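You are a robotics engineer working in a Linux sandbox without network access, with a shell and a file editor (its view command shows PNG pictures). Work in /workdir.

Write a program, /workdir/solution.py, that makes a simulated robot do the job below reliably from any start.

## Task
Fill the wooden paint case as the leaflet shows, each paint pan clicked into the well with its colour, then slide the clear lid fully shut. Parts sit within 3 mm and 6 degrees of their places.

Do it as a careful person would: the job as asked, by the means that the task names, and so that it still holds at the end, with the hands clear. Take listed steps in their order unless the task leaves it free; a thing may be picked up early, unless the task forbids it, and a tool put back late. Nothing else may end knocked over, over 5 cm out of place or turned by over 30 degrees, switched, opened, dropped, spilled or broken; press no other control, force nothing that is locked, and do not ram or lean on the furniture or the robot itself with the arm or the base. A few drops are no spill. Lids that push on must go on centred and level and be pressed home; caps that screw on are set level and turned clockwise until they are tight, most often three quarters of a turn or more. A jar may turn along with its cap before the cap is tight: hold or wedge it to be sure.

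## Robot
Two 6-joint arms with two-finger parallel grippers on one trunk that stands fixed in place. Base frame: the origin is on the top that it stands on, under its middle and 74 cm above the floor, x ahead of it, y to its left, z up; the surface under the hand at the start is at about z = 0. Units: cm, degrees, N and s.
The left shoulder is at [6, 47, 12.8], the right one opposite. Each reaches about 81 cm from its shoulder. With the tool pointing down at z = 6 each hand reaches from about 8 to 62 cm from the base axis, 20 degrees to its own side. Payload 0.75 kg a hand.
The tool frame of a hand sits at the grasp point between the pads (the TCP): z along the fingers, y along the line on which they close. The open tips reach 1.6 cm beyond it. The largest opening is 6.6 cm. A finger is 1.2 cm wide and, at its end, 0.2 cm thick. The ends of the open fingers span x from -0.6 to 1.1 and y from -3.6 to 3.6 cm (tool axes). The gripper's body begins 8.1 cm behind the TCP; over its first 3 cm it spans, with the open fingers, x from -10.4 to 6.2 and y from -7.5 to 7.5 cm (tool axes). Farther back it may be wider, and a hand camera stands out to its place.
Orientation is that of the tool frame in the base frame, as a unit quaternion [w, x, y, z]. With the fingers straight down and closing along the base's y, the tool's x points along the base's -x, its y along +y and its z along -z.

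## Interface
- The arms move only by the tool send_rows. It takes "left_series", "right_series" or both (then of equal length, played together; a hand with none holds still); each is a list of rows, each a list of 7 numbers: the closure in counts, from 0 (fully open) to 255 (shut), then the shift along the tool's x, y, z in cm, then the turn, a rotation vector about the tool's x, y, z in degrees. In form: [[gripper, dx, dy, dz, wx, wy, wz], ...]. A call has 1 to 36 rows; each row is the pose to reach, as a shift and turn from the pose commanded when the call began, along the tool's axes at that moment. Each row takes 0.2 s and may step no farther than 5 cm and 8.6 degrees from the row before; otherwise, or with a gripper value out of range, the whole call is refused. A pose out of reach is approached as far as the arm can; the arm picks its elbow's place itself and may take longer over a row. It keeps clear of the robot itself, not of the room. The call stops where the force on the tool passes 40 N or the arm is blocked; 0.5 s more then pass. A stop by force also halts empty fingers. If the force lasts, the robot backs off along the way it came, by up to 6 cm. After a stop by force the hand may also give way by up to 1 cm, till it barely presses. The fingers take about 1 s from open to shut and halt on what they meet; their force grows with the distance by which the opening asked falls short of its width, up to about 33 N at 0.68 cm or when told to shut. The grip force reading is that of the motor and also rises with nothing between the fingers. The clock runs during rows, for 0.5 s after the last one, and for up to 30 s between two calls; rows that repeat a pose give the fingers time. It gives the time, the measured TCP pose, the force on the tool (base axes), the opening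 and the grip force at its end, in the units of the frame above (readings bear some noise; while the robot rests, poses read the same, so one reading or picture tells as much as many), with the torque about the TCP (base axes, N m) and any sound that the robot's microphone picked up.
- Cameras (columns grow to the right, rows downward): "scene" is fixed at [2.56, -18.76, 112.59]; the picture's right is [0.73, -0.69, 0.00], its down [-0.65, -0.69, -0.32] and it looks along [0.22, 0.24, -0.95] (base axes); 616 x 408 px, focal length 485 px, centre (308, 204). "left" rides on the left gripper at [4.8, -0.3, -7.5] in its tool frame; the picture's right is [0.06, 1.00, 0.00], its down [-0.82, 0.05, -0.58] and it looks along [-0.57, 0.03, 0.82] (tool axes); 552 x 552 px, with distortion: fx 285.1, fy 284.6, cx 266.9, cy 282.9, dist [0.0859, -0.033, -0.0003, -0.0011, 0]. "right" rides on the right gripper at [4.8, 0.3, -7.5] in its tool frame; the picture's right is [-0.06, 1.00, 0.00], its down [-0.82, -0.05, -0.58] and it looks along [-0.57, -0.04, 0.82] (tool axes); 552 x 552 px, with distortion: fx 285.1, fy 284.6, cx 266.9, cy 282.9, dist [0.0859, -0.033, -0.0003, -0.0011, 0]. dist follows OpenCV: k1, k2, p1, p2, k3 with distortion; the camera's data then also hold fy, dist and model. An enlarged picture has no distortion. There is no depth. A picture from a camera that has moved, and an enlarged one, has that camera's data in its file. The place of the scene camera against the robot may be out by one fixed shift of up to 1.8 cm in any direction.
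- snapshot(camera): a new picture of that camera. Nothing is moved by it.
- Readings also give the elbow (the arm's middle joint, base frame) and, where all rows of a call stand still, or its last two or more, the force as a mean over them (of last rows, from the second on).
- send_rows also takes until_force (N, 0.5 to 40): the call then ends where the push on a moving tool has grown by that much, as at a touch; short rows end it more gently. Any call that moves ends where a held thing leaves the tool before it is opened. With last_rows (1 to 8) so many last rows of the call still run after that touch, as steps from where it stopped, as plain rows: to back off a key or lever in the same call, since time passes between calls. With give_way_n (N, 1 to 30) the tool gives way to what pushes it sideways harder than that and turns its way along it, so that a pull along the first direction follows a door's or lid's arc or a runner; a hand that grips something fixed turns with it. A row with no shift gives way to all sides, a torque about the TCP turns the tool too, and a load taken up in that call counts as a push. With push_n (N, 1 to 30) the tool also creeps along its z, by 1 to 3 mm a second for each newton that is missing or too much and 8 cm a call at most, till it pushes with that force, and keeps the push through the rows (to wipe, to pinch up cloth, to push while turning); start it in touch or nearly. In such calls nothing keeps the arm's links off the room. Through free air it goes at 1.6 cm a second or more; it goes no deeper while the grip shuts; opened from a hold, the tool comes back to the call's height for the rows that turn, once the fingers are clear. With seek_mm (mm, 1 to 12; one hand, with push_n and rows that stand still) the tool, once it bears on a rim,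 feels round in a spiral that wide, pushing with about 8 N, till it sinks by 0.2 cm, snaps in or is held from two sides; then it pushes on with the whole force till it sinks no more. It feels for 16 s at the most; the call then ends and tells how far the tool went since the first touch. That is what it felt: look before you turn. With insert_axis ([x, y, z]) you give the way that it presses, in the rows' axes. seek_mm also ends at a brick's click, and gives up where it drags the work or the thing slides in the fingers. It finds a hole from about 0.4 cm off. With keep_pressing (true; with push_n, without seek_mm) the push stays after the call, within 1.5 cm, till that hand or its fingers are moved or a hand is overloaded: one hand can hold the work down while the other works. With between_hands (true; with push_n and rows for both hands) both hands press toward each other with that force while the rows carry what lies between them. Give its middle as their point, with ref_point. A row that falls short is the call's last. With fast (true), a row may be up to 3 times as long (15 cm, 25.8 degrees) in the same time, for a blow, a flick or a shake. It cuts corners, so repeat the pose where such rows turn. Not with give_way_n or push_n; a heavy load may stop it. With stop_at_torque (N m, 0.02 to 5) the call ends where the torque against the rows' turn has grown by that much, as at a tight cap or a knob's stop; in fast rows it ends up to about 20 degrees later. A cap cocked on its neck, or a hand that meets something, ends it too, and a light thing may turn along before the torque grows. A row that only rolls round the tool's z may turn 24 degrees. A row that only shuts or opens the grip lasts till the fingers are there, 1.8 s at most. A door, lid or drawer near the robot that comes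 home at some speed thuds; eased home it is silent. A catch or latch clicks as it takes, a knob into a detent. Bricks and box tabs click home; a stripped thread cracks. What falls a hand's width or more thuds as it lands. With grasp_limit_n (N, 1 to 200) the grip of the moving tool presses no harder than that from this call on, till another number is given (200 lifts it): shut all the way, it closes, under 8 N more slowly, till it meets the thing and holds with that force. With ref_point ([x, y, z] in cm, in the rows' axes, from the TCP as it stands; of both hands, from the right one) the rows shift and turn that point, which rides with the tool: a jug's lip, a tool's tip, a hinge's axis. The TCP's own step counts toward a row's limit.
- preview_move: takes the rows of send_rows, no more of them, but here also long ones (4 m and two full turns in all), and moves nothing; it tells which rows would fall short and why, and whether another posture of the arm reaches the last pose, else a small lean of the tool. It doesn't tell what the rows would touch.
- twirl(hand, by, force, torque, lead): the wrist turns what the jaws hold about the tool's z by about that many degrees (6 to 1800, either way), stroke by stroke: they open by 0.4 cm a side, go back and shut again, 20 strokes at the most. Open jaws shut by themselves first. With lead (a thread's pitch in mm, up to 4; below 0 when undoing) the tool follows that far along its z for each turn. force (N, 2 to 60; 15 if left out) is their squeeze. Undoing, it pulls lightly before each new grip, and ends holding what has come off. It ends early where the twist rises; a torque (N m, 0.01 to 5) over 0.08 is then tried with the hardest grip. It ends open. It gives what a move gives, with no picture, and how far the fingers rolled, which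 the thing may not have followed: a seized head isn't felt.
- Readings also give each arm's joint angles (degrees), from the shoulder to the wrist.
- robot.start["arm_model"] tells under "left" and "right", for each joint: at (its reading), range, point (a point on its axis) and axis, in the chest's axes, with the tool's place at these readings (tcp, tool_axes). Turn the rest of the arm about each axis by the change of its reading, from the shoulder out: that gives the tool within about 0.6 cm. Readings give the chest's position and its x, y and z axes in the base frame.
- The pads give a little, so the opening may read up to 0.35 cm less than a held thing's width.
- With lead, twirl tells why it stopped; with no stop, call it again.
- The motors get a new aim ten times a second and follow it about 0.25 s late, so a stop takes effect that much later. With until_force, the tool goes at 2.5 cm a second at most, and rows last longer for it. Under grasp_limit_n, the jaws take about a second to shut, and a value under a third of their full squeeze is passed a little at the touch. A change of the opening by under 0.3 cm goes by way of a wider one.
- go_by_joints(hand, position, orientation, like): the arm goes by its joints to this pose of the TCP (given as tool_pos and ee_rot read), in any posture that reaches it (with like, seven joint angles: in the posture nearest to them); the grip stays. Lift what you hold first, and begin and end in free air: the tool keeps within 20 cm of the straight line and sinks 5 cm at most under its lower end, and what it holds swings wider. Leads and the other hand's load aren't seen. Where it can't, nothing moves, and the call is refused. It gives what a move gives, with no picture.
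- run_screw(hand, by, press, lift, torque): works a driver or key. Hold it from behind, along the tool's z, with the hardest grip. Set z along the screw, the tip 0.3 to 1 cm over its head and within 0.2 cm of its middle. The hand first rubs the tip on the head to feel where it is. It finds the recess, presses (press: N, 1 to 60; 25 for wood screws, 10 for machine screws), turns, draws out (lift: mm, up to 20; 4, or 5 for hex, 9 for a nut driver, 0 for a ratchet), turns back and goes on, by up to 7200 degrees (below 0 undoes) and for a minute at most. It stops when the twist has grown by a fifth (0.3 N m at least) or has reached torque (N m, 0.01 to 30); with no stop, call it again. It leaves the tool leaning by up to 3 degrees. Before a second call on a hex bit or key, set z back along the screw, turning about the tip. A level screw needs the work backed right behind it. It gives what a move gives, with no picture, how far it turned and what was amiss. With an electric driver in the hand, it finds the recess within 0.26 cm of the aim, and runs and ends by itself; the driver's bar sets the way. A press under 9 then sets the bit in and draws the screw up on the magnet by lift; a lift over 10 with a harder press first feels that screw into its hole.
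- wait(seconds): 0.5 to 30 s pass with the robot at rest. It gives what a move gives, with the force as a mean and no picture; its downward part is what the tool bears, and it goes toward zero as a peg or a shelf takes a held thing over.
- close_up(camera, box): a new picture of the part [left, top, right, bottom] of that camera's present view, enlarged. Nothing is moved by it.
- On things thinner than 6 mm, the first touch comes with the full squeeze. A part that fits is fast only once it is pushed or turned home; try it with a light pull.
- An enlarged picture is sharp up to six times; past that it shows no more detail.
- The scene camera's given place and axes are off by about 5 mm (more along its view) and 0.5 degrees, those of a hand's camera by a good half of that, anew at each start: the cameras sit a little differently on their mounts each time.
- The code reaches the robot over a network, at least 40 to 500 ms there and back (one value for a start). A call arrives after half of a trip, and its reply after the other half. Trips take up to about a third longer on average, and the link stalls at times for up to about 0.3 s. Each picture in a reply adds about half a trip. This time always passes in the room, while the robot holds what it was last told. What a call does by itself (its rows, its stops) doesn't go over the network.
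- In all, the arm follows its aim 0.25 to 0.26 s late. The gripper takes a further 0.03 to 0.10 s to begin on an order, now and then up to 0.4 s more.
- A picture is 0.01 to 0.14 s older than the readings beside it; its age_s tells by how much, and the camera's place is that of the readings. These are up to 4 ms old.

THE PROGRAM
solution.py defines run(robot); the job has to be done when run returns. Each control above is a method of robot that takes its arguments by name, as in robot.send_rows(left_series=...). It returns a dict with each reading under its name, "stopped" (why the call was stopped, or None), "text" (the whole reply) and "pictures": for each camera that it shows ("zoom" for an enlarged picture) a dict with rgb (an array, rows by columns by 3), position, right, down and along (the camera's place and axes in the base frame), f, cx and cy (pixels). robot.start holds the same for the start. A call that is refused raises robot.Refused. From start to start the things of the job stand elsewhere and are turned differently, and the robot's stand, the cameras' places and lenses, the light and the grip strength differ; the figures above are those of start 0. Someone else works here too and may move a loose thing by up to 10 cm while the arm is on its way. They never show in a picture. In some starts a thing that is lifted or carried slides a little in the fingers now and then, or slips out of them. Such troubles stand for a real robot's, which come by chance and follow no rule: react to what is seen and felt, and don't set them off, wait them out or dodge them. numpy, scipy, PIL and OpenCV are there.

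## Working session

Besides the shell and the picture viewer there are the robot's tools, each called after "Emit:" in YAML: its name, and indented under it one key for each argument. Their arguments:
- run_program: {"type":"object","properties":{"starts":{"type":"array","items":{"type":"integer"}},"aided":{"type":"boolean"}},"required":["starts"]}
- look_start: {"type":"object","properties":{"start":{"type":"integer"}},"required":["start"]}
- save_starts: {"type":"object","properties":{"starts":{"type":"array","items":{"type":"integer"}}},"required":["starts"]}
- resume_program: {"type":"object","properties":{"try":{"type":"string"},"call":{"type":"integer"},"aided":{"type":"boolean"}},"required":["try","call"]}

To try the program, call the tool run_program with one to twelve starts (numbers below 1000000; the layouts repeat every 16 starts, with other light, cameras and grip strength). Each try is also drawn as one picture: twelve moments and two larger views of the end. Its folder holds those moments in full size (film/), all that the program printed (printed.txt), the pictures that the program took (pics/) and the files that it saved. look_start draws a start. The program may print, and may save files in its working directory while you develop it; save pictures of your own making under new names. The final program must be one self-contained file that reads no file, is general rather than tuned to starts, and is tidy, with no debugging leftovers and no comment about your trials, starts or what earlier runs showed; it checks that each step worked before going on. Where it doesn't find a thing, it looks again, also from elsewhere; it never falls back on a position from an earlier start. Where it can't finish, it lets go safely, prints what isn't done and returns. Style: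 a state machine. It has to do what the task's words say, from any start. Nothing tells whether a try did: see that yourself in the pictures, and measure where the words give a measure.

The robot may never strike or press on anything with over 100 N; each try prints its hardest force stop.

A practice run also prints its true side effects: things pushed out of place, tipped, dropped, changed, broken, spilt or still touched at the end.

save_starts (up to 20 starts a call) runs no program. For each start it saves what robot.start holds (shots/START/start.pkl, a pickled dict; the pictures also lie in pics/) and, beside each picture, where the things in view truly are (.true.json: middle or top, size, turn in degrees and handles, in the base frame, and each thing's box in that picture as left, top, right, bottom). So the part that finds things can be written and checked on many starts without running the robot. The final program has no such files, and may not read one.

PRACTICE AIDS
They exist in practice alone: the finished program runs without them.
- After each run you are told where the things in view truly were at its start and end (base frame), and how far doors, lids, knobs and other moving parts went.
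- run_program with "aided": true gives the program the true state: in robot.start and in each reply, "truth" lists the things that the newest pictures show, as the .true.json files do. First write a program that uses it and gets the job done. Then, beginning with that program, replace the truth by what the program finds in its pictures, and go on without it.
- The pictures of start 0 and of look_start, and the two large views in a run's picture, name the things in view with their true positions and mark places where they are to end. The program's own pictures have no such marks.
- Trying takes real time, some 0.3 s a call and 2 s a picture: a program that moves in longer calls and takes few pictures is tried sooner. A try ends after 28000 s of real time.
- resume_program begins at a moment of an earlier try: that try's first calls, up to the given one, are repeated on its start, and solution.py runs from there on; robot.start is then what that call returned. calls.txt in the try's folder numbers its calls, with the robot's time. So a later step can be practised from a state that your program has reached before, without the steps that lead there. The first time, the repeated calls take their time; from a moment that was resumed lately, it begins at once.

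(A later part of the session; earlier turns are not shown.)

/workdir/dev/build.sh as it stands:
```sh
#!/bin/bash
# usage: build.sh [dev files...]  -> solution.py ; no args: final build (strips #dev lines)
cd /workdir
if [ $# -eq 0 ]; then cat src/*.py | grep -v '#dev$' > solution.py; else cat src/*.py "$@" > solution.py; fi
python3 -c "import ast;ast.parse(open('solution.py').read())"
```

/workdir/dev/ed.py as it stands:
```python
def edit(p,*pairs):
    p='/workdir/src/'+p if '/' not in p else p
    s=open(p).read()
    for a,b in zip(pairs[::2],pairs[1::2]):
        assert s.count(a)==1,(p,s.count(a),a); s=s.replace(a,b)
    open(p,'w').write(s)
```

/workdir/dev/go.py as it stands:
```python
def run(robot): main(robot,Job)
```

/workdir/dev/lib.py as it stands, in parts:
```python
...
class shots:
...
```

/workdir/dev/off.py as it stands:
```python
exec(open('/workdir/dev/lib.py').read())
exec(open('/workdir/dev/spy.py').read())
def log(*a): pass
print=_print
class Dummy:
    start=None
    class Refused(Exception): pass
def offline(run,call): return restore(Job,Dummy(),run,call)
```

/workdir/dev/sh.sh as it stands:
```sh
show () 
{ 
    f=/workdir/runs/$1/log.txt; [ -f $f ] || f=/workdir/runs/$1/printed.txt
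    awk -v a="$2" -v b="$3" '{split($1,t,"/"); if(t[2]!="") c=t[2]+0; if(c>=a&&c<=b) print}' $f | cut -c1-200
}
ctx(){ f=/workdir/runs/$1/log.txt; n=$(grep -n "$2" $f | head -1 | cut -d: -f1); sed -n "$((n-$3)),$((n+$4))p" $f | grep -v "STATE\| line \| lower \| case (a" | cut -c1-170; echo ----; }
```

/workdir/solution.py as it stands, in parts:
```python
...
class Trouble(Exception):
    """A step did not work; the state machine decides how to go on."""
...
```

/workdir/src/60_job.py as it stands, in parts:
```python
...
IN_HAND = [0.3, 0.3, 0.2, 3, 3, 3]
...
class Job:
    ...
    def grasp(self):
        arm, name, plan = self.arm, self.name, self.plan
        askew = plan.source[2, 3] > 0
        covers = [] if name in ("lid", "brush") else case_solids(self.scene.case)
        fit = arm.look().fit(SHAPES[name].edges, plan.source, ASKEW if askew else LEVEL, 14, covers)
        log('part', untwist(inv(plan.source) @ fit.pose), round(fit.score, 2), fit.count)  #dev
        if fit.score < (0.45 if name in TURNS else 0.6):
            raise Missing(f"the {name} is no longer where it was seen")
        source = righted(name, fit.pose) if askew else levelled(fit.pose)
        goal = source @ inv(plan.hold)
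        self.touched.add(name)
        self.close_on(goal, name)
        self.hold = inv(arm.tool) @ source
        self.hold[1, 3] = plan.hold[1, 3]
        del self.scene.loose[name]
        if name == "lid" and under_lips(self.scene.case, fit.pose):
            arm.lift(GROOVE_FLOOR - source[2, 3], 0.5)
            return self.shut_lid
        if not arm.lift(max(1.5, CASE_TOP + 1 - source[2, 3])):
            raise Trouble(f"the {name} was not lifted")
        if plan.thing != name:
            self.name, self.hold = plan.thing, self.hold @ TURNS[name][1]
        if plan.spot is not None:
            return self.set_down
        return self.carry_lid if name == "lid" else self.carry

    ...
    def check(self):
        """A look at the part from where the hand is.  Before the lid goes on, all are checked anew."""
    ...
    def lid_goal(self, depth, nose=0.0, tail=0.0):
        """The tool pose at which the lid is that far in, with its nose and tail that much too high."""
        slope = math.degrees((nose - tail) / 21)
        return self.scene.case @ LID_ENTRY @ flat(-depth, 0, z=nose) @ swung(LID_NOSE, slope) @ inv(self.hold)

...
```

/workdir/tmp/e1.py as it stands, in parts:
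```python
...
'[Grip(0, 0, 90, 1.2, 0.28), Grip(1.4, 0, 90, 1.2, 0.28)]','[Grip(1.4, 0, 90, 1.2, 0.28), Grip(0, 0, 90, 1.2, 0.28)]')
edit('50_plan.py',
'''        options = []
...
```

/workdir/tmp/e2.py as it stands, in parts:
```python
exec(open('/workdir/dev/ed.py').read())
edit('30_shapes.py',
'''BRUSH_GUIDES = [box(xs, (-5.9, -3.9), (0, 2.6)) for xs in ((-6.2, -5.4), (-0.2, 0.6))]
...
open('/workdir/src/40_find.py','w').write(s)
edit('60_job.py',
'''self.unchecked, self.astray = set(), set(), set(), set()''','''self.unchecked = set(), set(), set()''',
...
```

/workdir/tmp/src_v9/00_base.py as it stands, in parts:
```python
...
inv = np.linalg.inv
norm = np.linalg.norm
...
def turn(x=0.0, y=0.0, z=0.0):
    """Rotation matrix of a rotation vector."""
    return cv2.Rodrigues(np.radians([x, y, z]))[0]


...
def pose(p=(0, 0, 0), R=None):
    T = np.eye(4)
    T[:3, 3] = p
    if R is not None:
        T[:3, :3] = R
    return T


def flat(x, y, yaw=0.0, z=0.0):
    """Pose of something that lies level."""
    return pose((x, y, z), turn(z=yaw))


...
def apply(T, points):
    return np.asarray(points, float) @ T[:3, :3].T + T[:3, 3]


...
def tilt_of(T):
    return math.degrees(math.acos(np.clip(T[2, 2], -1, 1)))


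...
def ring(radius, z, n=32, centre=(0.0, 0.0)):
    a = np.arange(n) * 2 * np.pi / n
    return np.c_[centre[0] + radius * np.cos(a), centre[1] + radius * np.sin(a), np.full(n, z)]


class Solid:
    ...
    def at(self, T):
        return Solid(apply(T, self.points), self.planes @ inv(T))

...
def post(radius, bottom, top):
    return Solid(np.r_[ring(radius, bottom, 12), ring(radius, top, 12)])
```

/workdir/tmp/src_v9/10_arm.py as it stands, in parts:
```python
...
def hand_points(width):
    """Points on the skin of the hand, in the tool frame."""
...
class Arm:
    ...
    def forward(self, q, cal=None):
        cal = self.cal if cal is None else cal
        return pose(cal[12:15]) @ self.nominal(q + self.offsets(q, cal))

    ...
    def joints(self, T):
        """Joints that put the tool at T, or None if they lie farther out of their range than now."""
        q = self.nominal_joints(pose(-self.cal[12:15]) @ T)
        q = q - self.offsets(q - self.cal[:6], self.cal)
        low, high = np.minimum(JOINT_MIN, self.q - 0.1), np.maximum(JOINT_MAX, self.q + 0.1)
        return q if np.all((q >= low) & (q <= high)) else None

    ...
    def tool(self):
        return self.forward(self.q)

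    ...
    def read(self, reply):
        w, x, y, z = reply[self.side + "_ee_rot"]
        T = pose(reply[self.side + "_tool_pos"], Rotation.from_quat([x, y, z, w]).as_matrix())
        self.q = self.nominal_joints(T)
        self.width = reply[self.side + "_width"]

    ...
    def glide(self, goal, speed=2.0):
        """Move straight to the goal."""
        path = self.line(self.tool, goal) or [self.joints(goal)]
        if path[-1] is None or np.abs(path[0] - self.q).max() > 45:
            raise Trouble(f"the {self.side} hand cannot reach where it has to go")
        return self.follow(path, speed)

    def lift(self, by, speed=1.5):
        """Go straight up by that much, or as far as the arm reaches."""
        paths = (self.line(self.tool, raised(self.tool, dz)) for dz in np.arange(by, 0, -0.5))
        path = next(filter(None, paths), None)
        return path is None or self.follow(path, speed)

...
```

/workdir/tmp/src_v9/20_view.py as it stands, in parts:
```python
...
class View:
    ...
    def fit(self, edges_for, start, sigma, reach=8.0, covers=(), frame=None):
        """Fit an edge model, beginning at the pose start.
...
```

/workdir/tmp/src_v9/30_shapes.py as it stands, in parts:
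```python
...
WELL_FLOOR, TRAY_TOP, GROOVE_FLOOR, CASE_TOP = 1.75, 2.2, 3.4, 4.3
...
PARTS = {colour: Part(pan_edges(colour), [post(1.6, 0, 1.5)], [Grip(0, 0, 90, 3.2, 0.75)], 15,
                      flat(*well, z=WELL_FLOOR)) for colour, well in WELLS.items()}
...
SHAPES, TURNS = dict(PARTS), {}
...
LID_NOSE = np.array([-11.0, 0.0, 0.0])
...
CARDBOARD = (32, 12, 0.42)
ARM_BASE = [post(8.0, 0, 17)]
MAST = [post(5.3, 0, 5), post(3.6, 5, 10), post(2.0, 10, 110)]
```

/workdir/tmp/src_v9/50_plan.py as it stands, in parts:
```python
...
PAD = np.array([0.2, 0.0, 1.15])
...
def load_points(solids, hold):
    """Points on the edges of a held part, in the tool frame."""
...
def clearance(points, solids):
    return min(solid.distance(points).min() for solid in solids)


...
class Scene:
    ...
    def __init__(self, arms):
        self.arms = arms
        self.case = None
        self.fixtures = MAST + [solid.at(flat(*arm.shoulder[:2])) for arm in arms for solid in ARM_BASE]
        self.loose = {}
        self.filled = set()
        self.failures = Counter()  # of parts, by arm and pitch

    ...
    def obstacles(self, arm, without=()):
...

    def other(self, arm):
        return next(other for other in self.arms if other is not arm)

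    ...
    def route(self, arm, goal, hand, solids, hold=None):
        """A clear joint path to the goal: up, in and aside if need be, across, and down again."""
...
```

```bash
cd /workdir && python3 - <<'EOF'
exec(open('/workdir/dev/ed.py').read())
edit('30_shapes.py', "ARM_BASE = [post(8.0, 0, 17)]", "ARM_BASE, ARM_FOOT = post(8.0, 0, 17), post(10.0, 0, 2)")
edit('50_plan.py',
"""        self.fixtures = MAST + [solid.at(flat(*arm.shoulder[:2])) for arm in arms for solid in ARM_BASE]
""",
"""        self.feet = [ARM_FOOT.at(flat(*arm.shoulder[:2])) for arm in arms]
        self.fixtures = MAST + self.feet + [ARM_BASE.at(flat(*arm.shoulder[:2])) for arm in arms]
""",
"""    def other(self, arm):
""",
'''    def way_out(self, arm, name, hold):
        """Where the tool has to slide a part that reaches under an arm's foot, or None if there is no need."""
        load = load_points(SHAPES[name].solids, hold)
        if clearance(apply(arm.tool, load), self.feet) > 1:
            return None
        points, solids = np.r_[hand_points(arm.width), load], self.obstacles(arm, [name])
        options = (pose(step) @ arm.tool for radius in range(1, 10) for step in ring(radius, 0.6, 12))
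        return next((T for T in options if arm.joints(T) is not None and clearance(apply(T, points), solids) > 1), None)

    def other(self, arm):
''')
edit('60_job.py',
"""            return self.shut_lid
        if not arm.lift(max(1.5, CASE_TOP + 1 - source[2, 3])):
""",
"""            return self.shut_lid
        aside = self.scene.way_out(arm, name, self.hold)
        if aside is not None:
            log('way out', aside[:3, 3] - arm.tool[:3, 3])  #dev
            arm.lift(0.6, 0.5)
            arm.glide(aside, 0.8)
        if not arm.lift(max(1.5, CASE_TOP + 1 - (arm.tool @ self.hold)[2, 3])):
""")
EOF
awk 'length>120' src/*.py | grep -v '#dev'
cat > tmp/upper.py <<'EOF'
exec(open('/workdir/dev/off.py').read())
import os
for run in sorted(os.path.basename(r) for r in glob.glob('/workdir/runs/03[3-68]_*')+glob.glob('/workdir/runs/041_*')):
    if not os.path.exists(f'/workdir/runs/{run}/check.pkl'): continue
    C=pickle.load(open(f'/workdir/runs/{run}/check.pkl','rb'))
    for c in [c for c in C if C[c]['state']=='carry_lid'][:1]:
        job=offline(run,c)[0]; arm,scene,hold=job.arm,job.scene,job.hold
        try:
            goal=job.lid_goal(-1.5,2.2,2.2); P=load_points(PARTS['lid'].solids,hold)
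            path=scene.route(arm,goal,np.r_[hand_points(arm.width),P],scene.obstacles(arm),hold)
        except Exception as e: print(run,e); continue
        ds=[]
        for q in path:
            pts=apply(arm.forward(q),P); a=arm.shoulder; b=a+30*(turn(z=q[0])@turn(y=q[1]))[:,2]
            t=np.clip((pts-a)@(b-a)/900,0,1); ds.append((norm(pts-(a+t[:,None]*(b-a)),axis=1).min(),clearance(pts,scene.feet),pts[:,2].min()))
        ds=np.array(ds)
        print(run,int(run.split('start')[1])%16,arm.side,'upper %.1f at z %.0f  feet %.1f'%(ds[:,0].min(),ds[ds[:,0].argmin(),2],ds[:,1].min()))
EOF
python3 tmp/upper.py
```

```text
035_start17 1 right upper 22.5 at z 5  feet 11.5
035_start46 14 right upper 27.6 at z 5  feet 16.7
035_start62 14 right upper 27.5 at z 5  feet 16.7
035_start64 0 left upper 25.5 at z 13  feet 15.1
035_start65 1 right upper 22.2 at z 8  feet 11.9
035_start68 4 right upper 20.8 at z 5  feet 9.3
036_start17 1 right upper 22.1 at z 8  feet 11.7
036_start33 1 right upper 22.0 at z 8  feet 11.7
036_start49 1 right upper 22.4 at z 8  feet 12.1
036_start65 1 right upper 22.1 at z 8  feet 11.8
038_start82 2 left upper 18.3 at z 8  feet 8.0
038_start83 3 right upper 7.8 at z 13  feet 3.9
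038_start84 4 right upper 20.9 at z 5  feet 9.4
038_start85 5 right upper 13.1 at z 6  feet 3.9
038_start86 6 right upper 24.0 at z 5  feet 12.6
038_start87 7 right upper 18.0 at z 5  feet 6.5
038_start88 8 right upper 17.8 at z 5  feet 6.1
038_start89 9 right upper 15.3 at z 5  feet 3.7
038_start90 10 right upper 25.6 at z 6  feet 14.4
038_start91 11 right upper 24.2 at z 5  feet 13.2
038_start92 12 right upper 29.9 at z 5  feet 19.1
038_start93 13 right upper 13.8 at z 8  feet 4.0
041_start95 15 right upper 26.6 at z 6  feet 16.0
041_start96 0 left upper 25.5 at z 13  feet 15.1
041_start99 3 right upper 7.7 at z 22  feet 4.2
```

```bash
cd /workdir && source dev/sh.sh; ctx 041_start96 "Trouble" 22 8; ctx 041_start95 "Trouble" 10 6;  ctx 041_start99 "Trouble" 10 6
```

```text
287/206 left 0 0.08722418905811136 [-0.05 -0.04  0.09  0.7   0.93 -0.06]
289/207    >> ['heard: snap']
294/211 pressed [-0.16  0.17 -0.04  0.39  0.47 -0.08] 2.756319148424747 ['heard: snap']
295/212 pressed [-0.16  0.18 -0.04  0.49  0.43 -0.08] 9.914035315146526 ['heard: snap']
299/216 seated blue [ 0.02  0.02 -0.01  0.02 -0.01  0.  ] 1.0 48
299/216 plan purple left 0.43 [16.96 20.32  2.35] pitch 0 width 3.2 5.2 spot False
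302/218 part [ 0.08 -0.05 -0.   -0.01  0.    0.  ] 1.0 48
Trouble: the fingers do not get down round the purple.
310/224 plan purple left 1.2 [17.07 20.11  2.42] pitch -12 width 3.2 5.2 spot False
312/226 part [ 0.11 -0.02  0.01 -0.   -0.   -0.  ] 1.0 48
----
260/147 seated yellow [-0.01 -0.02 -0.   -0.01  0.    0.  ] 1.0 48
260/147 plan green left 0.07 [13.44  8.13  2.35] pitch 0 width 3.2 5.2 spot False
263/149 part [ 0.11  0.06 -0.05 -0.    0.02  0.  ] 1.0 48
271/154 grasped [ 0.09 -0.08 -0.02  0.51 -0.16  0.33] 0.01
Trouble: the fingers did not close on the green.
280/161    locate green [0.0] [ 17.54  15.12  -0.03   0.01   0.01 102.47] 1.0 48
280/161 found green [ 17.54  15.12   0.     0.     0.   102.47]
----
226/151 seated yellow [-0.02  0.02 -0.    0.    0.02  0.  ] 1.0 48
226/151 plan green left 0.07 [13.14 12.53  2.35] pitch 0 width 3.2 5.2 spot False
229/153 part [-0.04  0.02 -0.04 -0.    0.01  0.  ] 1.0 48
236/158 grasped [ 0.07 -0.13  0.07  0.58  0.06  0.11] 0.01
Trouble: the fingers did not close on the green.
244/165    locate green [0.0] [16.17  7.04 -0.02  0.03  0.01 15.51] 1.0 48
244/165 found green [16.17  7.04  0.    0.    0.   15.51]
----
```

```bash
cd /workdir && dev/build.sh dev/spy.py dev/go.py
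```

```text
(no output)
```

Emit:
run_program:
  starts: [115,131,147,112,128,114]
  aided: false

```text
start 115: the program ran to its end; ended at 556 s after 357 calls; force stops 0; side effects: none; picture: runs/042_start115/film.png
truly, at the start (base frame, cm): wooden paint case middle [31.3, 3.3, 2.2], turned -92.0 degrees; mixing palette middle [15.0, -20.0, 0.8], turned -3.0 degrees; paint brush middle [15.4, -6.6, 0.6], turned -106.0 degrees; eraser middle [4.8, -23.3, 0.8], turned -25.0 degrees; clear sliding lid middle [24.1, -39.0, 1.1], turned 73.0 degrees; yellow paint pan middle [12.4, 24.5, 0.8], turned -41.0 degrees; orange paint pan middle [28.4, 30.0, 0.8], turned 22.0 degrees; red paint pan middle [24.0, 23.3, 0.8], turned 43.0 degrees; purple paint pan middle [35.2, 24.0, 0.8], turned 63.0 degrees; green paint pan middle [13.2, 12.4, 0.8], turned 166.0 degrees; leaflet middle [56.2, 2.2, 13.3], turned -89.0 degrees
truly, at the end (base frame, cm): wooden paint case middle [31.4, 3.4, 2.2], turned -92.0 degrees; mixing palette middle [33.0, -4.4, 2.5], turned 88.0 degrees; paint brush middle [26.6, 6.4, 2.5], turned -92.0 degrees; eraser middle [26.3, -3.9, 2.5], turned -92.0 degrees; clear sliding lid middle [31.4, 3.0, 4.5], turned -92.0 degrees; yellow paint pan middle [36.0, 10.6, 2.5], turned -63.0 degrees; orange paint pan middle [35.8, 5.6, 2.5], turned 59.0 degrees; red paint pan middle [35.7, 0.6, 2.5], turned 80.0 degrees; purple paint pan middle [31.0, 10.7, 2.5], turned 7.0 degrees; blue paint pan middle [30.9, 5.7, 2.5], turned -38.0 degrees; green paint pan middle [30.7, 0.7, 2.5], turned -170.0 degrees; taped stock carton middle [58.5, -50.0, 6.5], turned -88.0 degrees
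Trouble: the right arm was stopped on its way.
The case is filled and its lid is shut.

start 131: the program ran to its end; ended at 484 s after 341 calls; force stops 0; side effects: none; picture: runs/042_start131/film.png
truly, at the start (base frame, cm): wooden paint case middle [31.3, 3.3, 2.2], turned -92.0 degrees; mixing palette middle [15.0, -20.0, 0.8], turned -3.0 degrees; paint brush middle [15.4, -6.6, 0.6], turned -106.0 degrees; eraser middle [4.8, -23.3, 0.8], turned -25.0 degrees; clear sliding lid middle [24.1, -39.0, 1.1], turned 73.0 degrees; orange paint pan middle [28.4, 30.0, 0.8], turned 22.0 degrees; red paint pan middle [24.0, 23.3, 0.8], turned 43.0 degrees; purple paint pan middle [35.2, 24.0, 0.8], turned 63.0 degrees; blue paint pan middle [8.7, -5.6, 0.8], turned 33.0 degrees; green paint pan middle [13.2, 12.4, 0.8], turned 166.0 degrees; leaflet middle [56.2, 2.2, 13.3], turned -89.0 degrees
truly, at the end (base frame, cm): wooden paint case middle [31.3, 3.4, 2.2], turned -92.0 degrees; mixing palette middle [33.0, -4.4, 2.5], turned 88.0 degrees; eraser middle [26.2, -4.0, 2.5], turned -92.0 degrees; clear sliding lid middle [31.3, 2.9, 4.5], turned -92.0 degrees; yellow paint pan middle [36.0, 10.5, 2.5], turned 27.0 degrees; orange paint pan middle [35.8, 5.5, 2.5], turned 53.0 degrees; red paint pan middle [35.6, 0.5, 2.5], turned -75.0 degrees; purple paint pan middle [31.0, 10.7, 2.5], turned 21.0 degrees; blue paint pan middle [30.8, 5.7, 2.5], turned -45.0 degrees; green paint pan middle [30.6, 0.7, 2.5], turned -171.0 degrees; taped stock carton middle [58.5, -50.0, 6.5], turned -88.0 degrees
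The case is filled and its lid is shut.

start 147: the program ran to its end; ended at 575 s after 346 calls; force stops 0; side effects: none; picture: runs/042_start147/film.png
truly, at the start (base frame, cm): wooden paint case middle [31.3, 3.3, 2.2], turned -92.0 degrees; mixing palette middle [15.0, -20.0, 0.8], turned -3.0 degrees; paint brush middle [15.4, -6.6, 0.6], turned -106.0 degrees; eraser middle [4.8, -23.3, 0.8], turned -25.0 degrees; clear sliding lid middle [24.1, -39.0, 1.1], turned 73.0 degrees; yellow paint pan middle [12.4, 24.5, 0.8], turned -41.0 degrees; orange paint pan middle [28.4, 30.0, 0.8], turned 22.0 degrees; red paint pan middle [24.0, 23.3, 0.8], turned 43.0 degrees; purple paint pan middle [35.2, 24.0, 0.8], turned 63.0 degrees; blue paint pan middle [8.7, -5.6, 0.8], turned 33.0 degrees; green paint pan middle [13.2, 12.4, 0.8], turned 166.0 degrees; leaflet middle [56.2, 2.2, 13.3], turned -89.0 degrees
truly, at the end (base frame, cm): wooden paint case middle [31.3, 3.3, 2.2], turned -92.0 degrees; mixing palette middle [33.0, -4.4, 2.5], turned 88.0 degrees; paint brush middle [26.6, 6.4, 2.5], turned -92.0 degrees; eraser middle [26.2, -3.9, 2.5], turned -92.0 degrees; clear sliding lid middle [31.4, 2.9, 4.5], turned -92.0 degrees; yellow paint pan middle [36.0, 10.5, 2.5], turned -20.0 degrees; orange paint pan middle [35.8, 5.5, 2.5], turned 54.0 degrees; red paint pan middle [35.6, 0.5, 2.5], turned 90.0 degrees; purple paint pan middle [31.0, 10.7, 2.5], turned 4.0 degrees; blue paint pan middle [30.8, 5.7, 2.5], turned -47.0 degrees; green paint pan middle [30.6, 0.7, 2.5], turned -169.0 degrees; taped stock carton middle [58.5, -50.0, 6.5], turned -88.0 degrees
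Trouble: the red is no longer where it was seen.
The case is filled and its lid is shut.

start 112: the program ran to its end; ended at 561 s after 414 calls; force stops 0; side effects: none; picture: runs/042_start112/film.png
truly, at the start (base frame, cm): wooden paint case middle [37.6, 20.8, 2.2], turned 89.0 degrees; mixing palette middle [28.3, 1.2, 0.8], turned 92.0 degrees; paint brush middle [16.3, 4.4, 0.6], turned 91.0 degrees; eraser middle [11.9, -12.7, 0.8], turned -67.0 degrees; clear sliding lid middle [34.1, -29.5, 1.1], turned 77.0 degrees; yellow paint pan middle [58.4, 33.3, 0.8], turned 155.0 degrees; orange paint pan middle [17.4, 40.8, 0.8], turned 179.0 degrees; red paint pan middle [20.2, 33.6, 0.8], turned 61.0 degrees; purple paint pan middle [15.8, 20.7, 0.8], turned -42.0 degrees; blue paint pan middle [37.2, 38.9, 0.8], turned -159.0 degrees; green paint pan middle [24.2, 23.5, 0.8], turned -110.0 degrees; taped stock carton middle [63.5, -40.0, 6.5], turned -88.0 degrees; taped stock carton middle [63.5, -75.0, 5.5], turned -92.0 degrees
truly, at the end (base frame, cm): wooden paint case middle [37.7, 20.8, 2.2], turned 89.0 degrees; mixing palette middle [35.8, 28.5, 2.5], turned 89.0 degrees; paint brush middle [42.5, 18.0, 2.5], turned 89.0 degrees; eraser middle [42.7, 28.3, 2.5], turned -91.0 degrees; clear sliding lid middle [37.7, 21.2, 4.5], turned 89.0 degrees; yellow paint pan middle [33.1, 13.5, 2.5], turned 32.0 degrees; orange paint pan middle [33.2, 18.5, 2.5], turned 169.0 degrees; red paint pan middle [33.3, 23.5, 2.5], turned 90.0 degrees; purple paint pan middle [38.1, 13.4, 2.5], turned -70.0 degrees; blue paint pan middle [38.2, 18.4, 2.5], turned 174.0 degrees; green paint pan middle [38.3, 23.4, 2.5], turned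 -109.0 degrees; taped stock carton middle [63.5, -40.0, 6.5], turned -88.0 degrees
The case is filled and its lid is shut.

start 128: the program ran to its end; ended at 546 s after 372 calls; force stops 0; side effects: none; picture: runs/042_start128/film.png
truly, at the start (base frame, cm): wooden paint case middle [37.6, 20.8, 2.2], turned 89.0 degrees; mixing palette middle [28.3, 1.2, 0.8], turned 92.0 degrees; paint brush middle [16.3, 4.4, 0.6], turned 91.0 degrees; eraser middle [11.9, -12.7, 0.8], turned -67.0 degrees; clear sliding lid middle [34.1, -29.5, 1.1], turned 77.0 degrees; yellow paint pan middle [58.4, 33.3, 0.8], turned 155.0 degrees; orange paint pan middle [17.4, 40.8, 0.8], turned 179.0 degrees; purple paint pan middle [15.8, 20.7, 0.8], turned -42.0 degrees; blue paint pan middle [37.2, 38.9, 0.8], turned -159.0 degrees; green paint pan middle [24.2, 23.5, 0.8], turned -110.0 degrees; taped stock carton middle [63.5, -40.0, 6.5], turned -88.0 degrees; taped stock carton middle [63.5, -75.0, 5.5], turned -92.0 degrees
truly, at the end (base frame, cm): wooden paint case middle [37.7, 20.8, 2.2], turned 89.0 degrees; mixing palette middle [36.0, 28.5, 2.5], turned 89.0 degrees; paint brush middle [42.4, 17.9, 2.5], turned 89.0 degrees; eraser middle [42.7, 28.2, 2.5], turned -91.0 degrees; clear sliding lid middle [37.7, 21.2, 4.5], turned 89.0 degrees; yellow paint pan middle [33.1, 13.6, 2.5], turned 33.0 degrees; orange paint pan middle [33.2, 18.5, 2.5], turned 169.0 degrees; red paint pan middle [33.3, 23.5, 2.5], turned 78.0 degrees; purple paint pan middle [38.1, 13.5, 2.5], turned -71.0 degrees; blue paint pan middle [38.2, 18.5, 2.5], turned 163.0 degrees; green paint pan middle [38.3, 23.5, 2.5], turned -107.0 degrees; taped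 stock carton middle [63.5, -40.0, 6.5], turned -88.0 degrees
The case is filled and its lid is shut.

start 114: the program ran to its end; ended at 685 s after 405 calls; force stops 0; side effects: none; picture: runs/042_start114/film.png
truly, at the start (base frame, cm): wooden paint case middle [34.1, 9.2, 2.2], turned 95.0 degrees; mixing palette middle [15.4, -15.6, 0.8], turned 177.0 degrees; paint brush middle [15.7, 20.2, 0.6], turned -70.0 degrees; eraser middle [7.3, -11.7, 0.8], turned -4.0 degrees; clear sliding lid middle [34.1, -22.0, 1.1], turned -95.0 degrees; yellow paint pan middle [39.4, 32.0, 0.8], turned 88.0 degrees; orange paint pan middle [8.3, 28.9, 0.8], turned 112.0 degrees; red paint pan middle [24.3, 31.9, 0.8], turned -126.0 degrees; purple paint pan middle [36.5, 26.2, 0.8], turned -110.0 degrees; blue paint pan middle [19.3, 39.4, 0.8], turned -99.0 degrees; green paint pan middle [45.4, 25.3, 0.8], turned 59.0 degrees; taped stock carton middle [63.5, -40.0, 6.5], turned -88.0 degrees; taped stock carton middle [63.5, -75.0, 5.5], turned -92.0 degrees
truly, at the end (base frame, cm): wooden paint case middle [34.1, 9.2, 2.2], turned 95.0 degrees; mixing palette middle [31.5, 16.7, 2.5], turned 95.0 degrees; paint brush middle [39.4, 6.7, 2.5], turned 95.0 degrees; eraser middle [38.4, 17.1, 2.5], turned 96.0 degrees; clear sliding lid middle [34.2, 9.6, 4.5], turned 95.0 degrees; yellow paint pan middle [30.5, 1.5, 2.5], turned 113.0 degrees; orange paint pan middle [30.0, 6.5, 2.5], turned -164.0 degrees; red paint pan middle [29.5, 11.4, 2.5], turned -101.0 degrees; purple paint pan middle [35.4, 2.0, 2.5], turned -159.0 degrees; blue paint pan middle [35.0, 6.9, 2.5], turned -111.0 degrees; green paint pan middle [34.5, 11.9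, 2.5], turned 71.0 degrees; taped stock carton middle [63.5, -40.0, 6.5], turned -88.0 degrees
The case is filled and its lid is shut.
```

```bash
cd /workdir && source dev/sh.sh; for s in 115 131 147 112 128 114; do echo == $s; grep -A4 "way out" runs/042_start$s/log.txt | grep -v STATE | cut -c1-150; done; echo; ctx 042_start115 "Trouble" 14 14
```

```text
== 115
454/309 way out [5.  0.  0.6]
459/313 held [-0.01 -0.01  0.11  2.16 -0.88  0.33] 0.74 65 7
463/314    >> ['stopped in row 9 (right hand): the held thing left the tool; the commanded pose is now the measured one']
Trouble: the right arm was stopped on its way.
== 131
431/313 way out [4.  0.  0.6]
436/317 held [-0.02 -0.04  0.15  1.94 -0.69  0.49] 0.8 70 1
448/320 held [-0.   -0.01  0.01  0.6  -0.03 -0.14] 0.92 80 1
== 147
515/318 way out [5.  0.  0.6]
520/322 held [-0.02 -0.01  0.1   1.72 -0.78  0.04] 0.85 76 1
533/325 held [-0.   -0.01  0.01  0.85 -0.04 -0.12] 0.9 81 1
== 112
== 128
== 114

436/300 seated blue [ 0.   -0.01 -0.   -0.01 -0.    0.  ] 1.0 48
436/300 plan lid right 0.61 [ 27.22 -28.85   2.15] pitch 0 width 1.6 3.6 spot False
447/304 part [-0.15 -0.01 -0.01  0.06 -0.11 -0.08] 0.78 113
454/309 grasped [ 0.15  0.02  0.03 -0.16  0.21 -0.1 ] 1.52
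454/309 way out [5.  0.  0.6]
459/313 held [-0.01 -0.01  0.11  2.16 -0.88  0.33] 0.74 65 7
463/314    >> ['stopped in row 9 (right hand): the held thing left the tool; the commanded pose is now the measured one']
Trouble: the right arm was stopped on its way.
473/320 case None
473/320    locate lid [0.0] [ 30.48 -36.18   0.06  -0.03  -0.13  74.62] 0.91 312
473/320 found lid [ 30.48 -36.18   0.     0.     0.    74.62]
473/320 plan lid right 1.64 [ 32.72 -26.42   2.22] pitch -12 width 1.6 3.6 spot False
480/322 part [-0.13 -0.05  0.03 -0.08 -0.31 -0.19] 0.91 189
----
```

```bash
cd /workdir && cat > tmp/t115.py <<'EOF'
exec(open('/workdir/dev/off.py').read())
run='042_start115'
S=shots(run)
job=offline(run,312)[0]
arm=job.arm; scene=job.scene
view=S[313]; pads=view.tool@pose(PAD)
f=view.fit(lid_edges,view.tool@job.hold,IN_HAND,12,frame=pads); job.hold=inv(view.tool)@f.pose
hold=job.hold
goal=job.lid_goal(-1.5,2.2,2.2)
P=load_points(PARTS['lid'].solids,hold)
hand=np.r_[hand_points(arm.width),P]
obs=scene.obstacles(arm)
path=scene.route(arm,goal,hand,obs,hold)
for q in path[:40:3]:
    T=arm.forward(q); L=T@hold; pts=apply(T,P)
    a=arm.shoulder; b=a+30*(turn(z=q[0])@turn(y=q[1]))[:,2]
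    t=np.clip((pts-a)@(b-a)/900,0,1)
    print(q.round(0),'knob',T[:3,3].round(1),'nose',apply(L,LID_NOSE).round(1),'tilt %.0f minz %.1f clr %.1f upper %.1f'%(tilt_of(L),pts[:,2].min(),clearance(pts,obs),norm(pts-(a+t[:,None]*(b-a)),axis=1).min()))
C=pickle.load(open(f'/workdir/runs/{run}/check.pkl','rb'))
j=offline(run,314)[0]; print('stopped at',j.arm.q,j.arm.tool[:3,3],j.arm.width)
EOF
python3 tmp/t115.py; source dev/sh.sh; show 042_start115 312 335 | grep -v "lower\| line"; grep -c "left the tool" runs/0{38,41,42}_*/log.txt | grep -v ":0"
```

```text
[  34.   -0.  120.   -2.   63. -126.] knob [ 32.3 -28.9   8.4] nose [ 26.6 -49.1   5.3] tilt 2 minz 5.1 clr 2.4 upper 14.7
[  34.   -3.  116.   -2.   69. -126.] knob [ 32.3 -28.9  11.3] nose [ 26.6 -49.1   8.2] tilt 2 minz 8.1 clr 3.8 upper 13.5
[  34.   -5.  113.   -2.   75. -126.] knob [ 32.3 -28.9  14.2] nose [ 26.6 -49.1  11.1] tilt 2 minz 11.0 clr 3.8 upper 12.9
[  34.   -6.  108.   -2.   80. -126.] knob [ 32.3 -28.9  17.2] nose [ 26.6 -49.1  14.1] tilt 2 minz 13.9 clr 3.8 upper 13.0
[  34.   -7.  104.   -2.   86. -126.] knob [ 32.3 -28.9  20.1] nose [ 26.6 -49.1  17. ] tilt 2 minz 16.8 clr 3.8 upper 13.3
[  34.   -7.   98.   -2.   91. -126.] knob [ 32.3 -28.9  23. ] nose [ 26.6 -49.1  19.9] tilt 2 minz 19.8 clr 3.8 upper 13.6
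[  35.   -7.   96.   -4.   95. -122.] knob [ 32.3 -28.9  24. ] nose [ 25.5 -48.9  21.7] tilt 0 minz 21.7 clr 3.7 upper 12.8
[  35.   -7.   96.   -3.   95. -113.] knob [ 32.2 -29.   24. ] nose [ 22.4 -47.6  21.7] tilt 0 minz 21.7 clr 3.7 upper 10.7
[  35.   -7.   96.   -3.   95. -104.] knob [ 32.1 -29.   24. ] nose [ 19.5 -45.9  21.7] tilt 0 minz 21.7 clr 3.7 upper 10.2
[ 35.  -7.  96.  -3.  95. -95.] knob [ 32. -29.  24.] nose [ 16.9 -43.7  21.7] tilt 0 minz 21.7 clr 3.7 upper 11.1
[ 35.  -7.  96.  -2.  95. -87.] knob [ 31.9 -29.1  24. ] nose [ 14.7 -41.2  21.7] tilt 0 minz 21.7 clr 3.7 upper 11.4
[ 35.  -7.  96.  -2.  95. -78.] knob [ 31.8 -29.1  24. ] nose [ 12.9 -38.4  21.7] tilt 0 minz 21.7 clr 3.7 upper 11.0
[ 34.  -7.  96.  -2.  95. -69.] knob [ 31.7 -29.2  24. ] nose [ 11.6 -35.4  21.7] tilt 0 minz 21.7 clr 3.7 upper 9.9
[ 34.  -7.  96.  -1.  95. -60.] knob [ 31.6 -29.2  24. ] nose [ 10.8 -32.2  21.7] tilt 0 minz 21.7 clr 3.7 upper 10.1
stopped at [  34.12   -7.42  101.6    -1.67   88.05 -126.45] [ 32.3  -28.91  21.43] 0.0
459/312 STATE carry_lid lid
459/313 held [-0.01 -0.01  0.11  2.16 -0.88  0.33] 0.74 65 7
463/314    >> ['stopped in row 9 (right hand): the held thing left the tool; the commanded pose is now the measured one']
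Trouble: the right arm was stopped on its way.
463/314 STATE recover lid
467/318 STATE choose lid
467/318 STATE search lid
473/320 case None
473/320    locate lid [0.0] [ 30.48 -36.18   0.06  -0.03  -0.13  74.62] 0.91 312
473/320 found lid [ 30.48 -36.18   0.     0.     0.    74.62]
473/320 STATE choose lid
473/320 STATE approach lid
473/320 plan lid right 1.64 [ 32.72 -26.42   2.22] pitch -12 width 1.6 3.6 spot False
480/321 STATE grasp lid
480/322 part [-0.13 -0.05  0.03 -0.08 -0.31 -0.19] 0.91 189
486/327 grasped [-0.01  0.01 -0.05 -0.36  0.32  0.17] 1.53
488/328 STATE carry_lid lid
488/329 held [-0.02 -0.03  0.    2.25 -0.43  0.53] 0.87 69 1
501/332 held [-0.12 -0.01  0.54  1.05  0.09 -0.26] 0.98 81 1
509/334 STATE lay_lid lid
509/335 watch case (array([ 0.04, -0.02, -0.03, -0.04,  0.01, -0.02]), np.float64(0.86), 363) lid [ 0.17 -0.18  0.34 -1.2   2.4   0.11] 1.0 295
509/335    nose [12.68 -0.09  5.41] knob [33.68  0.06  5.02] [-1.01  1.08  0.4 ]
runs/038_start84/log.txt:1
runs/042_start115/log.txt:1
```

```bash
cd /workdir && python3 - <<'EOF'
exec(open('/workdir/dev/ed.py').read())
edit('50_plan.py',
'''"""Where the tool has to slide a part that reaches under an arm's foot, or None if there is no need."""''',
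'''"""The tool pose that slides a part clear of an arm's foot, on which it would catch; else None."""''',
"""        options = (pose(step) @ arm.tool for radius in range(1, 10) for step in ring(radius, 0.6, 12))
        return next((T for T in options if arm.joints(T) is not None and clearance(apply(T, points), solids) > 1), None)
""",
"""        for T in (pose(step) @ arm.tool for radius in range(1, 10) for step in ring(radius, 0.6, 12)):
            if arm.joints(T) is not None and clearance(apply(T, points), solids) > 1:
                return T
        return None
""")
edit('60_job.py',
"""        if aside is not None:
            log('way out', aside[:3, 3] - arm.tool[:3, 3])  #dev
            arm.lift(0.6, 0.5)
            arm.glide(aside, 0.8)
""",
"""        if aside is not None and not (arm.lift(0.6, 0.5) and arm.glide(aside, 0.8)):
            raise Trouble(f"the {name} was not slid clear of the arm's foot")
""")
EOF
dev/build.sh && diff tmp/final_v5.py solution.py; cp solution.py tmp/final_v6.py; cp -r src tmp/src_v10; grep -n "log(\|[^a-z]tr(\|checkpoint(\|truth\|open(" solution.py; awk 'length>120' solution.py; grep -n "#" solution.py | grep -v -- "-----" | cut -c1-150
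```

```text
945c945
< ARM_BASE = [post(8.0, 0, 17)]
---
> ARM_BASE, ARM_FOOT = post(8.0, 0, 17), post(10.0, 0, 2)
1234c1234,1235
<         self.fixtures = MAST + [solid.at(flat(*arm.shoulder[:2])) for arm in arms for solid in ARM_BASE]
---
>         self.feet = [ARM_FOOT.at(flat(*arm.shoulder[:2])) for arm in arms]
>         self.fixtures = MAST + self.feet + [ARM_BASE.at(flat(*arm.shoulder[:2])) for arm in arms]
1420a1422,1432
>     def way_out(self, arm, name, hold):
>         """The tool pose that slides a part clear of an arm's foot, on which it would catch; else None."""
>         load = load_points(SHAPES[name].solids, hold)
>         if clearance(apply(arm.tool, load), self.feet) > 1:
>             return None
>         points, solids = np.r_[hand_points(arm.width), load], self.obstacles(arm, [name])
>         for T in (pose(step) @ arm.tool for radius in range(1, 10) for step in ring(radius, 0.6, 12)):
>             if arm.joints(T) is not None and clearance(apply(T, points), solids) > 1:
>                 return T
>         return None
> 
1778c1790,1793
<         if not arm.lift(max(1.5, CASE_TOP + 1 - source[2, 3])):
---
>         aside = self.scene.way_out(arm, name, self.hold)
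>         if aside is not None and not (arm.lift(0.6, 0.5) and arm.glide(aside, 0.8)):
>             raise Trouble(f"the {name} was not slid clear of the arm's foot")
>         if not arm.lift(max(1.5, CASE_TOP + 1 - (arm.tool @ self.hold)[2, 3])):
724:        shade = np.log(self.sample(pixels) + 0.03) @ tint.astype(np.float32)
30:# Poses and solids
160:# Arms
170:STIFFNESS = np.array([75.0, 460.0, 395.0, 18.0, 65.0, 18.0])  # N cm for each degree of lag
172:# Calibration: joint offsets, camera on its mount, shift of the base, sag under the arm's weight.
223:    # Kinematics.  Joint vectors are in terms of the readings; poses are true ones.
298:    # Motion
491:# Pictures and edge fitting
499:# What grows across an edge, toward its inside, as weights on red, green and blue.
775:# The things.  Each has its origin under its middle; the case's x points to its open end.
787:# The strips in which fingers would shut on the guides of the brush.
871:        # A wall's outer edge stands out only where the wall's outer face is not in view.
895:# A grip: its place, the direction in which the fingers close, its width, the fingertips' height.
897:# period: the turn after which the part looks the same.  seat: its pose in the case.
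910:# A part that has fallen over counts as a shape of its own.  A quarter turn, which brings its x up,
911:# makes it the next shape; TURNS gives that shape and its frame.
930:# The outline of a fallen pan, as seen from above, and its height.
936:LID_ENTRY = flat(21.9, 0, z=GROOVE_FLOOR)  # the lid with its nose on the ledge of the open end
950:# Finding things in a picture
1004:        return None  # only its knob tells which way round the lid lies
1045:    # These two fit their recesses closely: a corner that sticks out is caught on the rim.
1114:# Calibration
1117:# A camera's measured pose against the case, or against its own fingers if q is None.
1156:# Planning
1161:CLEAR_SIGHT = np.array([-0.2, 0.0, 0.98])  # the middle of what a hand camera sees past the fingers
1164:TURNING = ((0, -38), (180, 52))  # flip and pitch from which the hand clears the table after a quarter turn
1166:# Ways from one pose to another, the shortest first: the least height, the greatest distance from
1167:# the shoulder, and steps aside or round the shoulder after the start and before the goal.
1175:# thing: what is put down in the end.  hold: pose in the tool frame of what is taken.  source: where
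1176:# that lies.  spot: where it is to be put on the table, or None if it goes into the case.
1238:        self.failures = Counter()  # of parts, by arm and pitch
1415:            if name == "brush" and "lid" in self.loose:  # the brush would slide in a case that is dragged later
1502:# The job
1505:# Where the hands look from: distance and bearing (toward the middle) from the shoulder, height,
1506:# pitch and roll.
1511:# Views of the case for the calibration: distance short of it, height, pitch and roll.
1515:# Where a part is aimed, from the middle of its place, each time that it has stopped on the rim.
1530:        self.name = "case"    # what is being worked on
1531:        self.arm = None       # the working arm
1533:        self.hold = None      # pose of the held part in the tool frame
1534:        self.seat = None      # the pose in the case that the part is being brought to
1535:        self.goal = None      # the same in the base frame
1552:    # Moving and looking
1640:    # Getting to know the arms and the table
1709:    # Fetching a part
1829:    # Moving the case, where it does not suit a part as it stands
1856:    # Putting a part in the case
1965:    # The lid
1979:        case = spot_case(view, self.scene.filled, self.scene.case, covers=covers, least_score=0.55)  # the lid dims it
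2054:    # Troubles and endings
```

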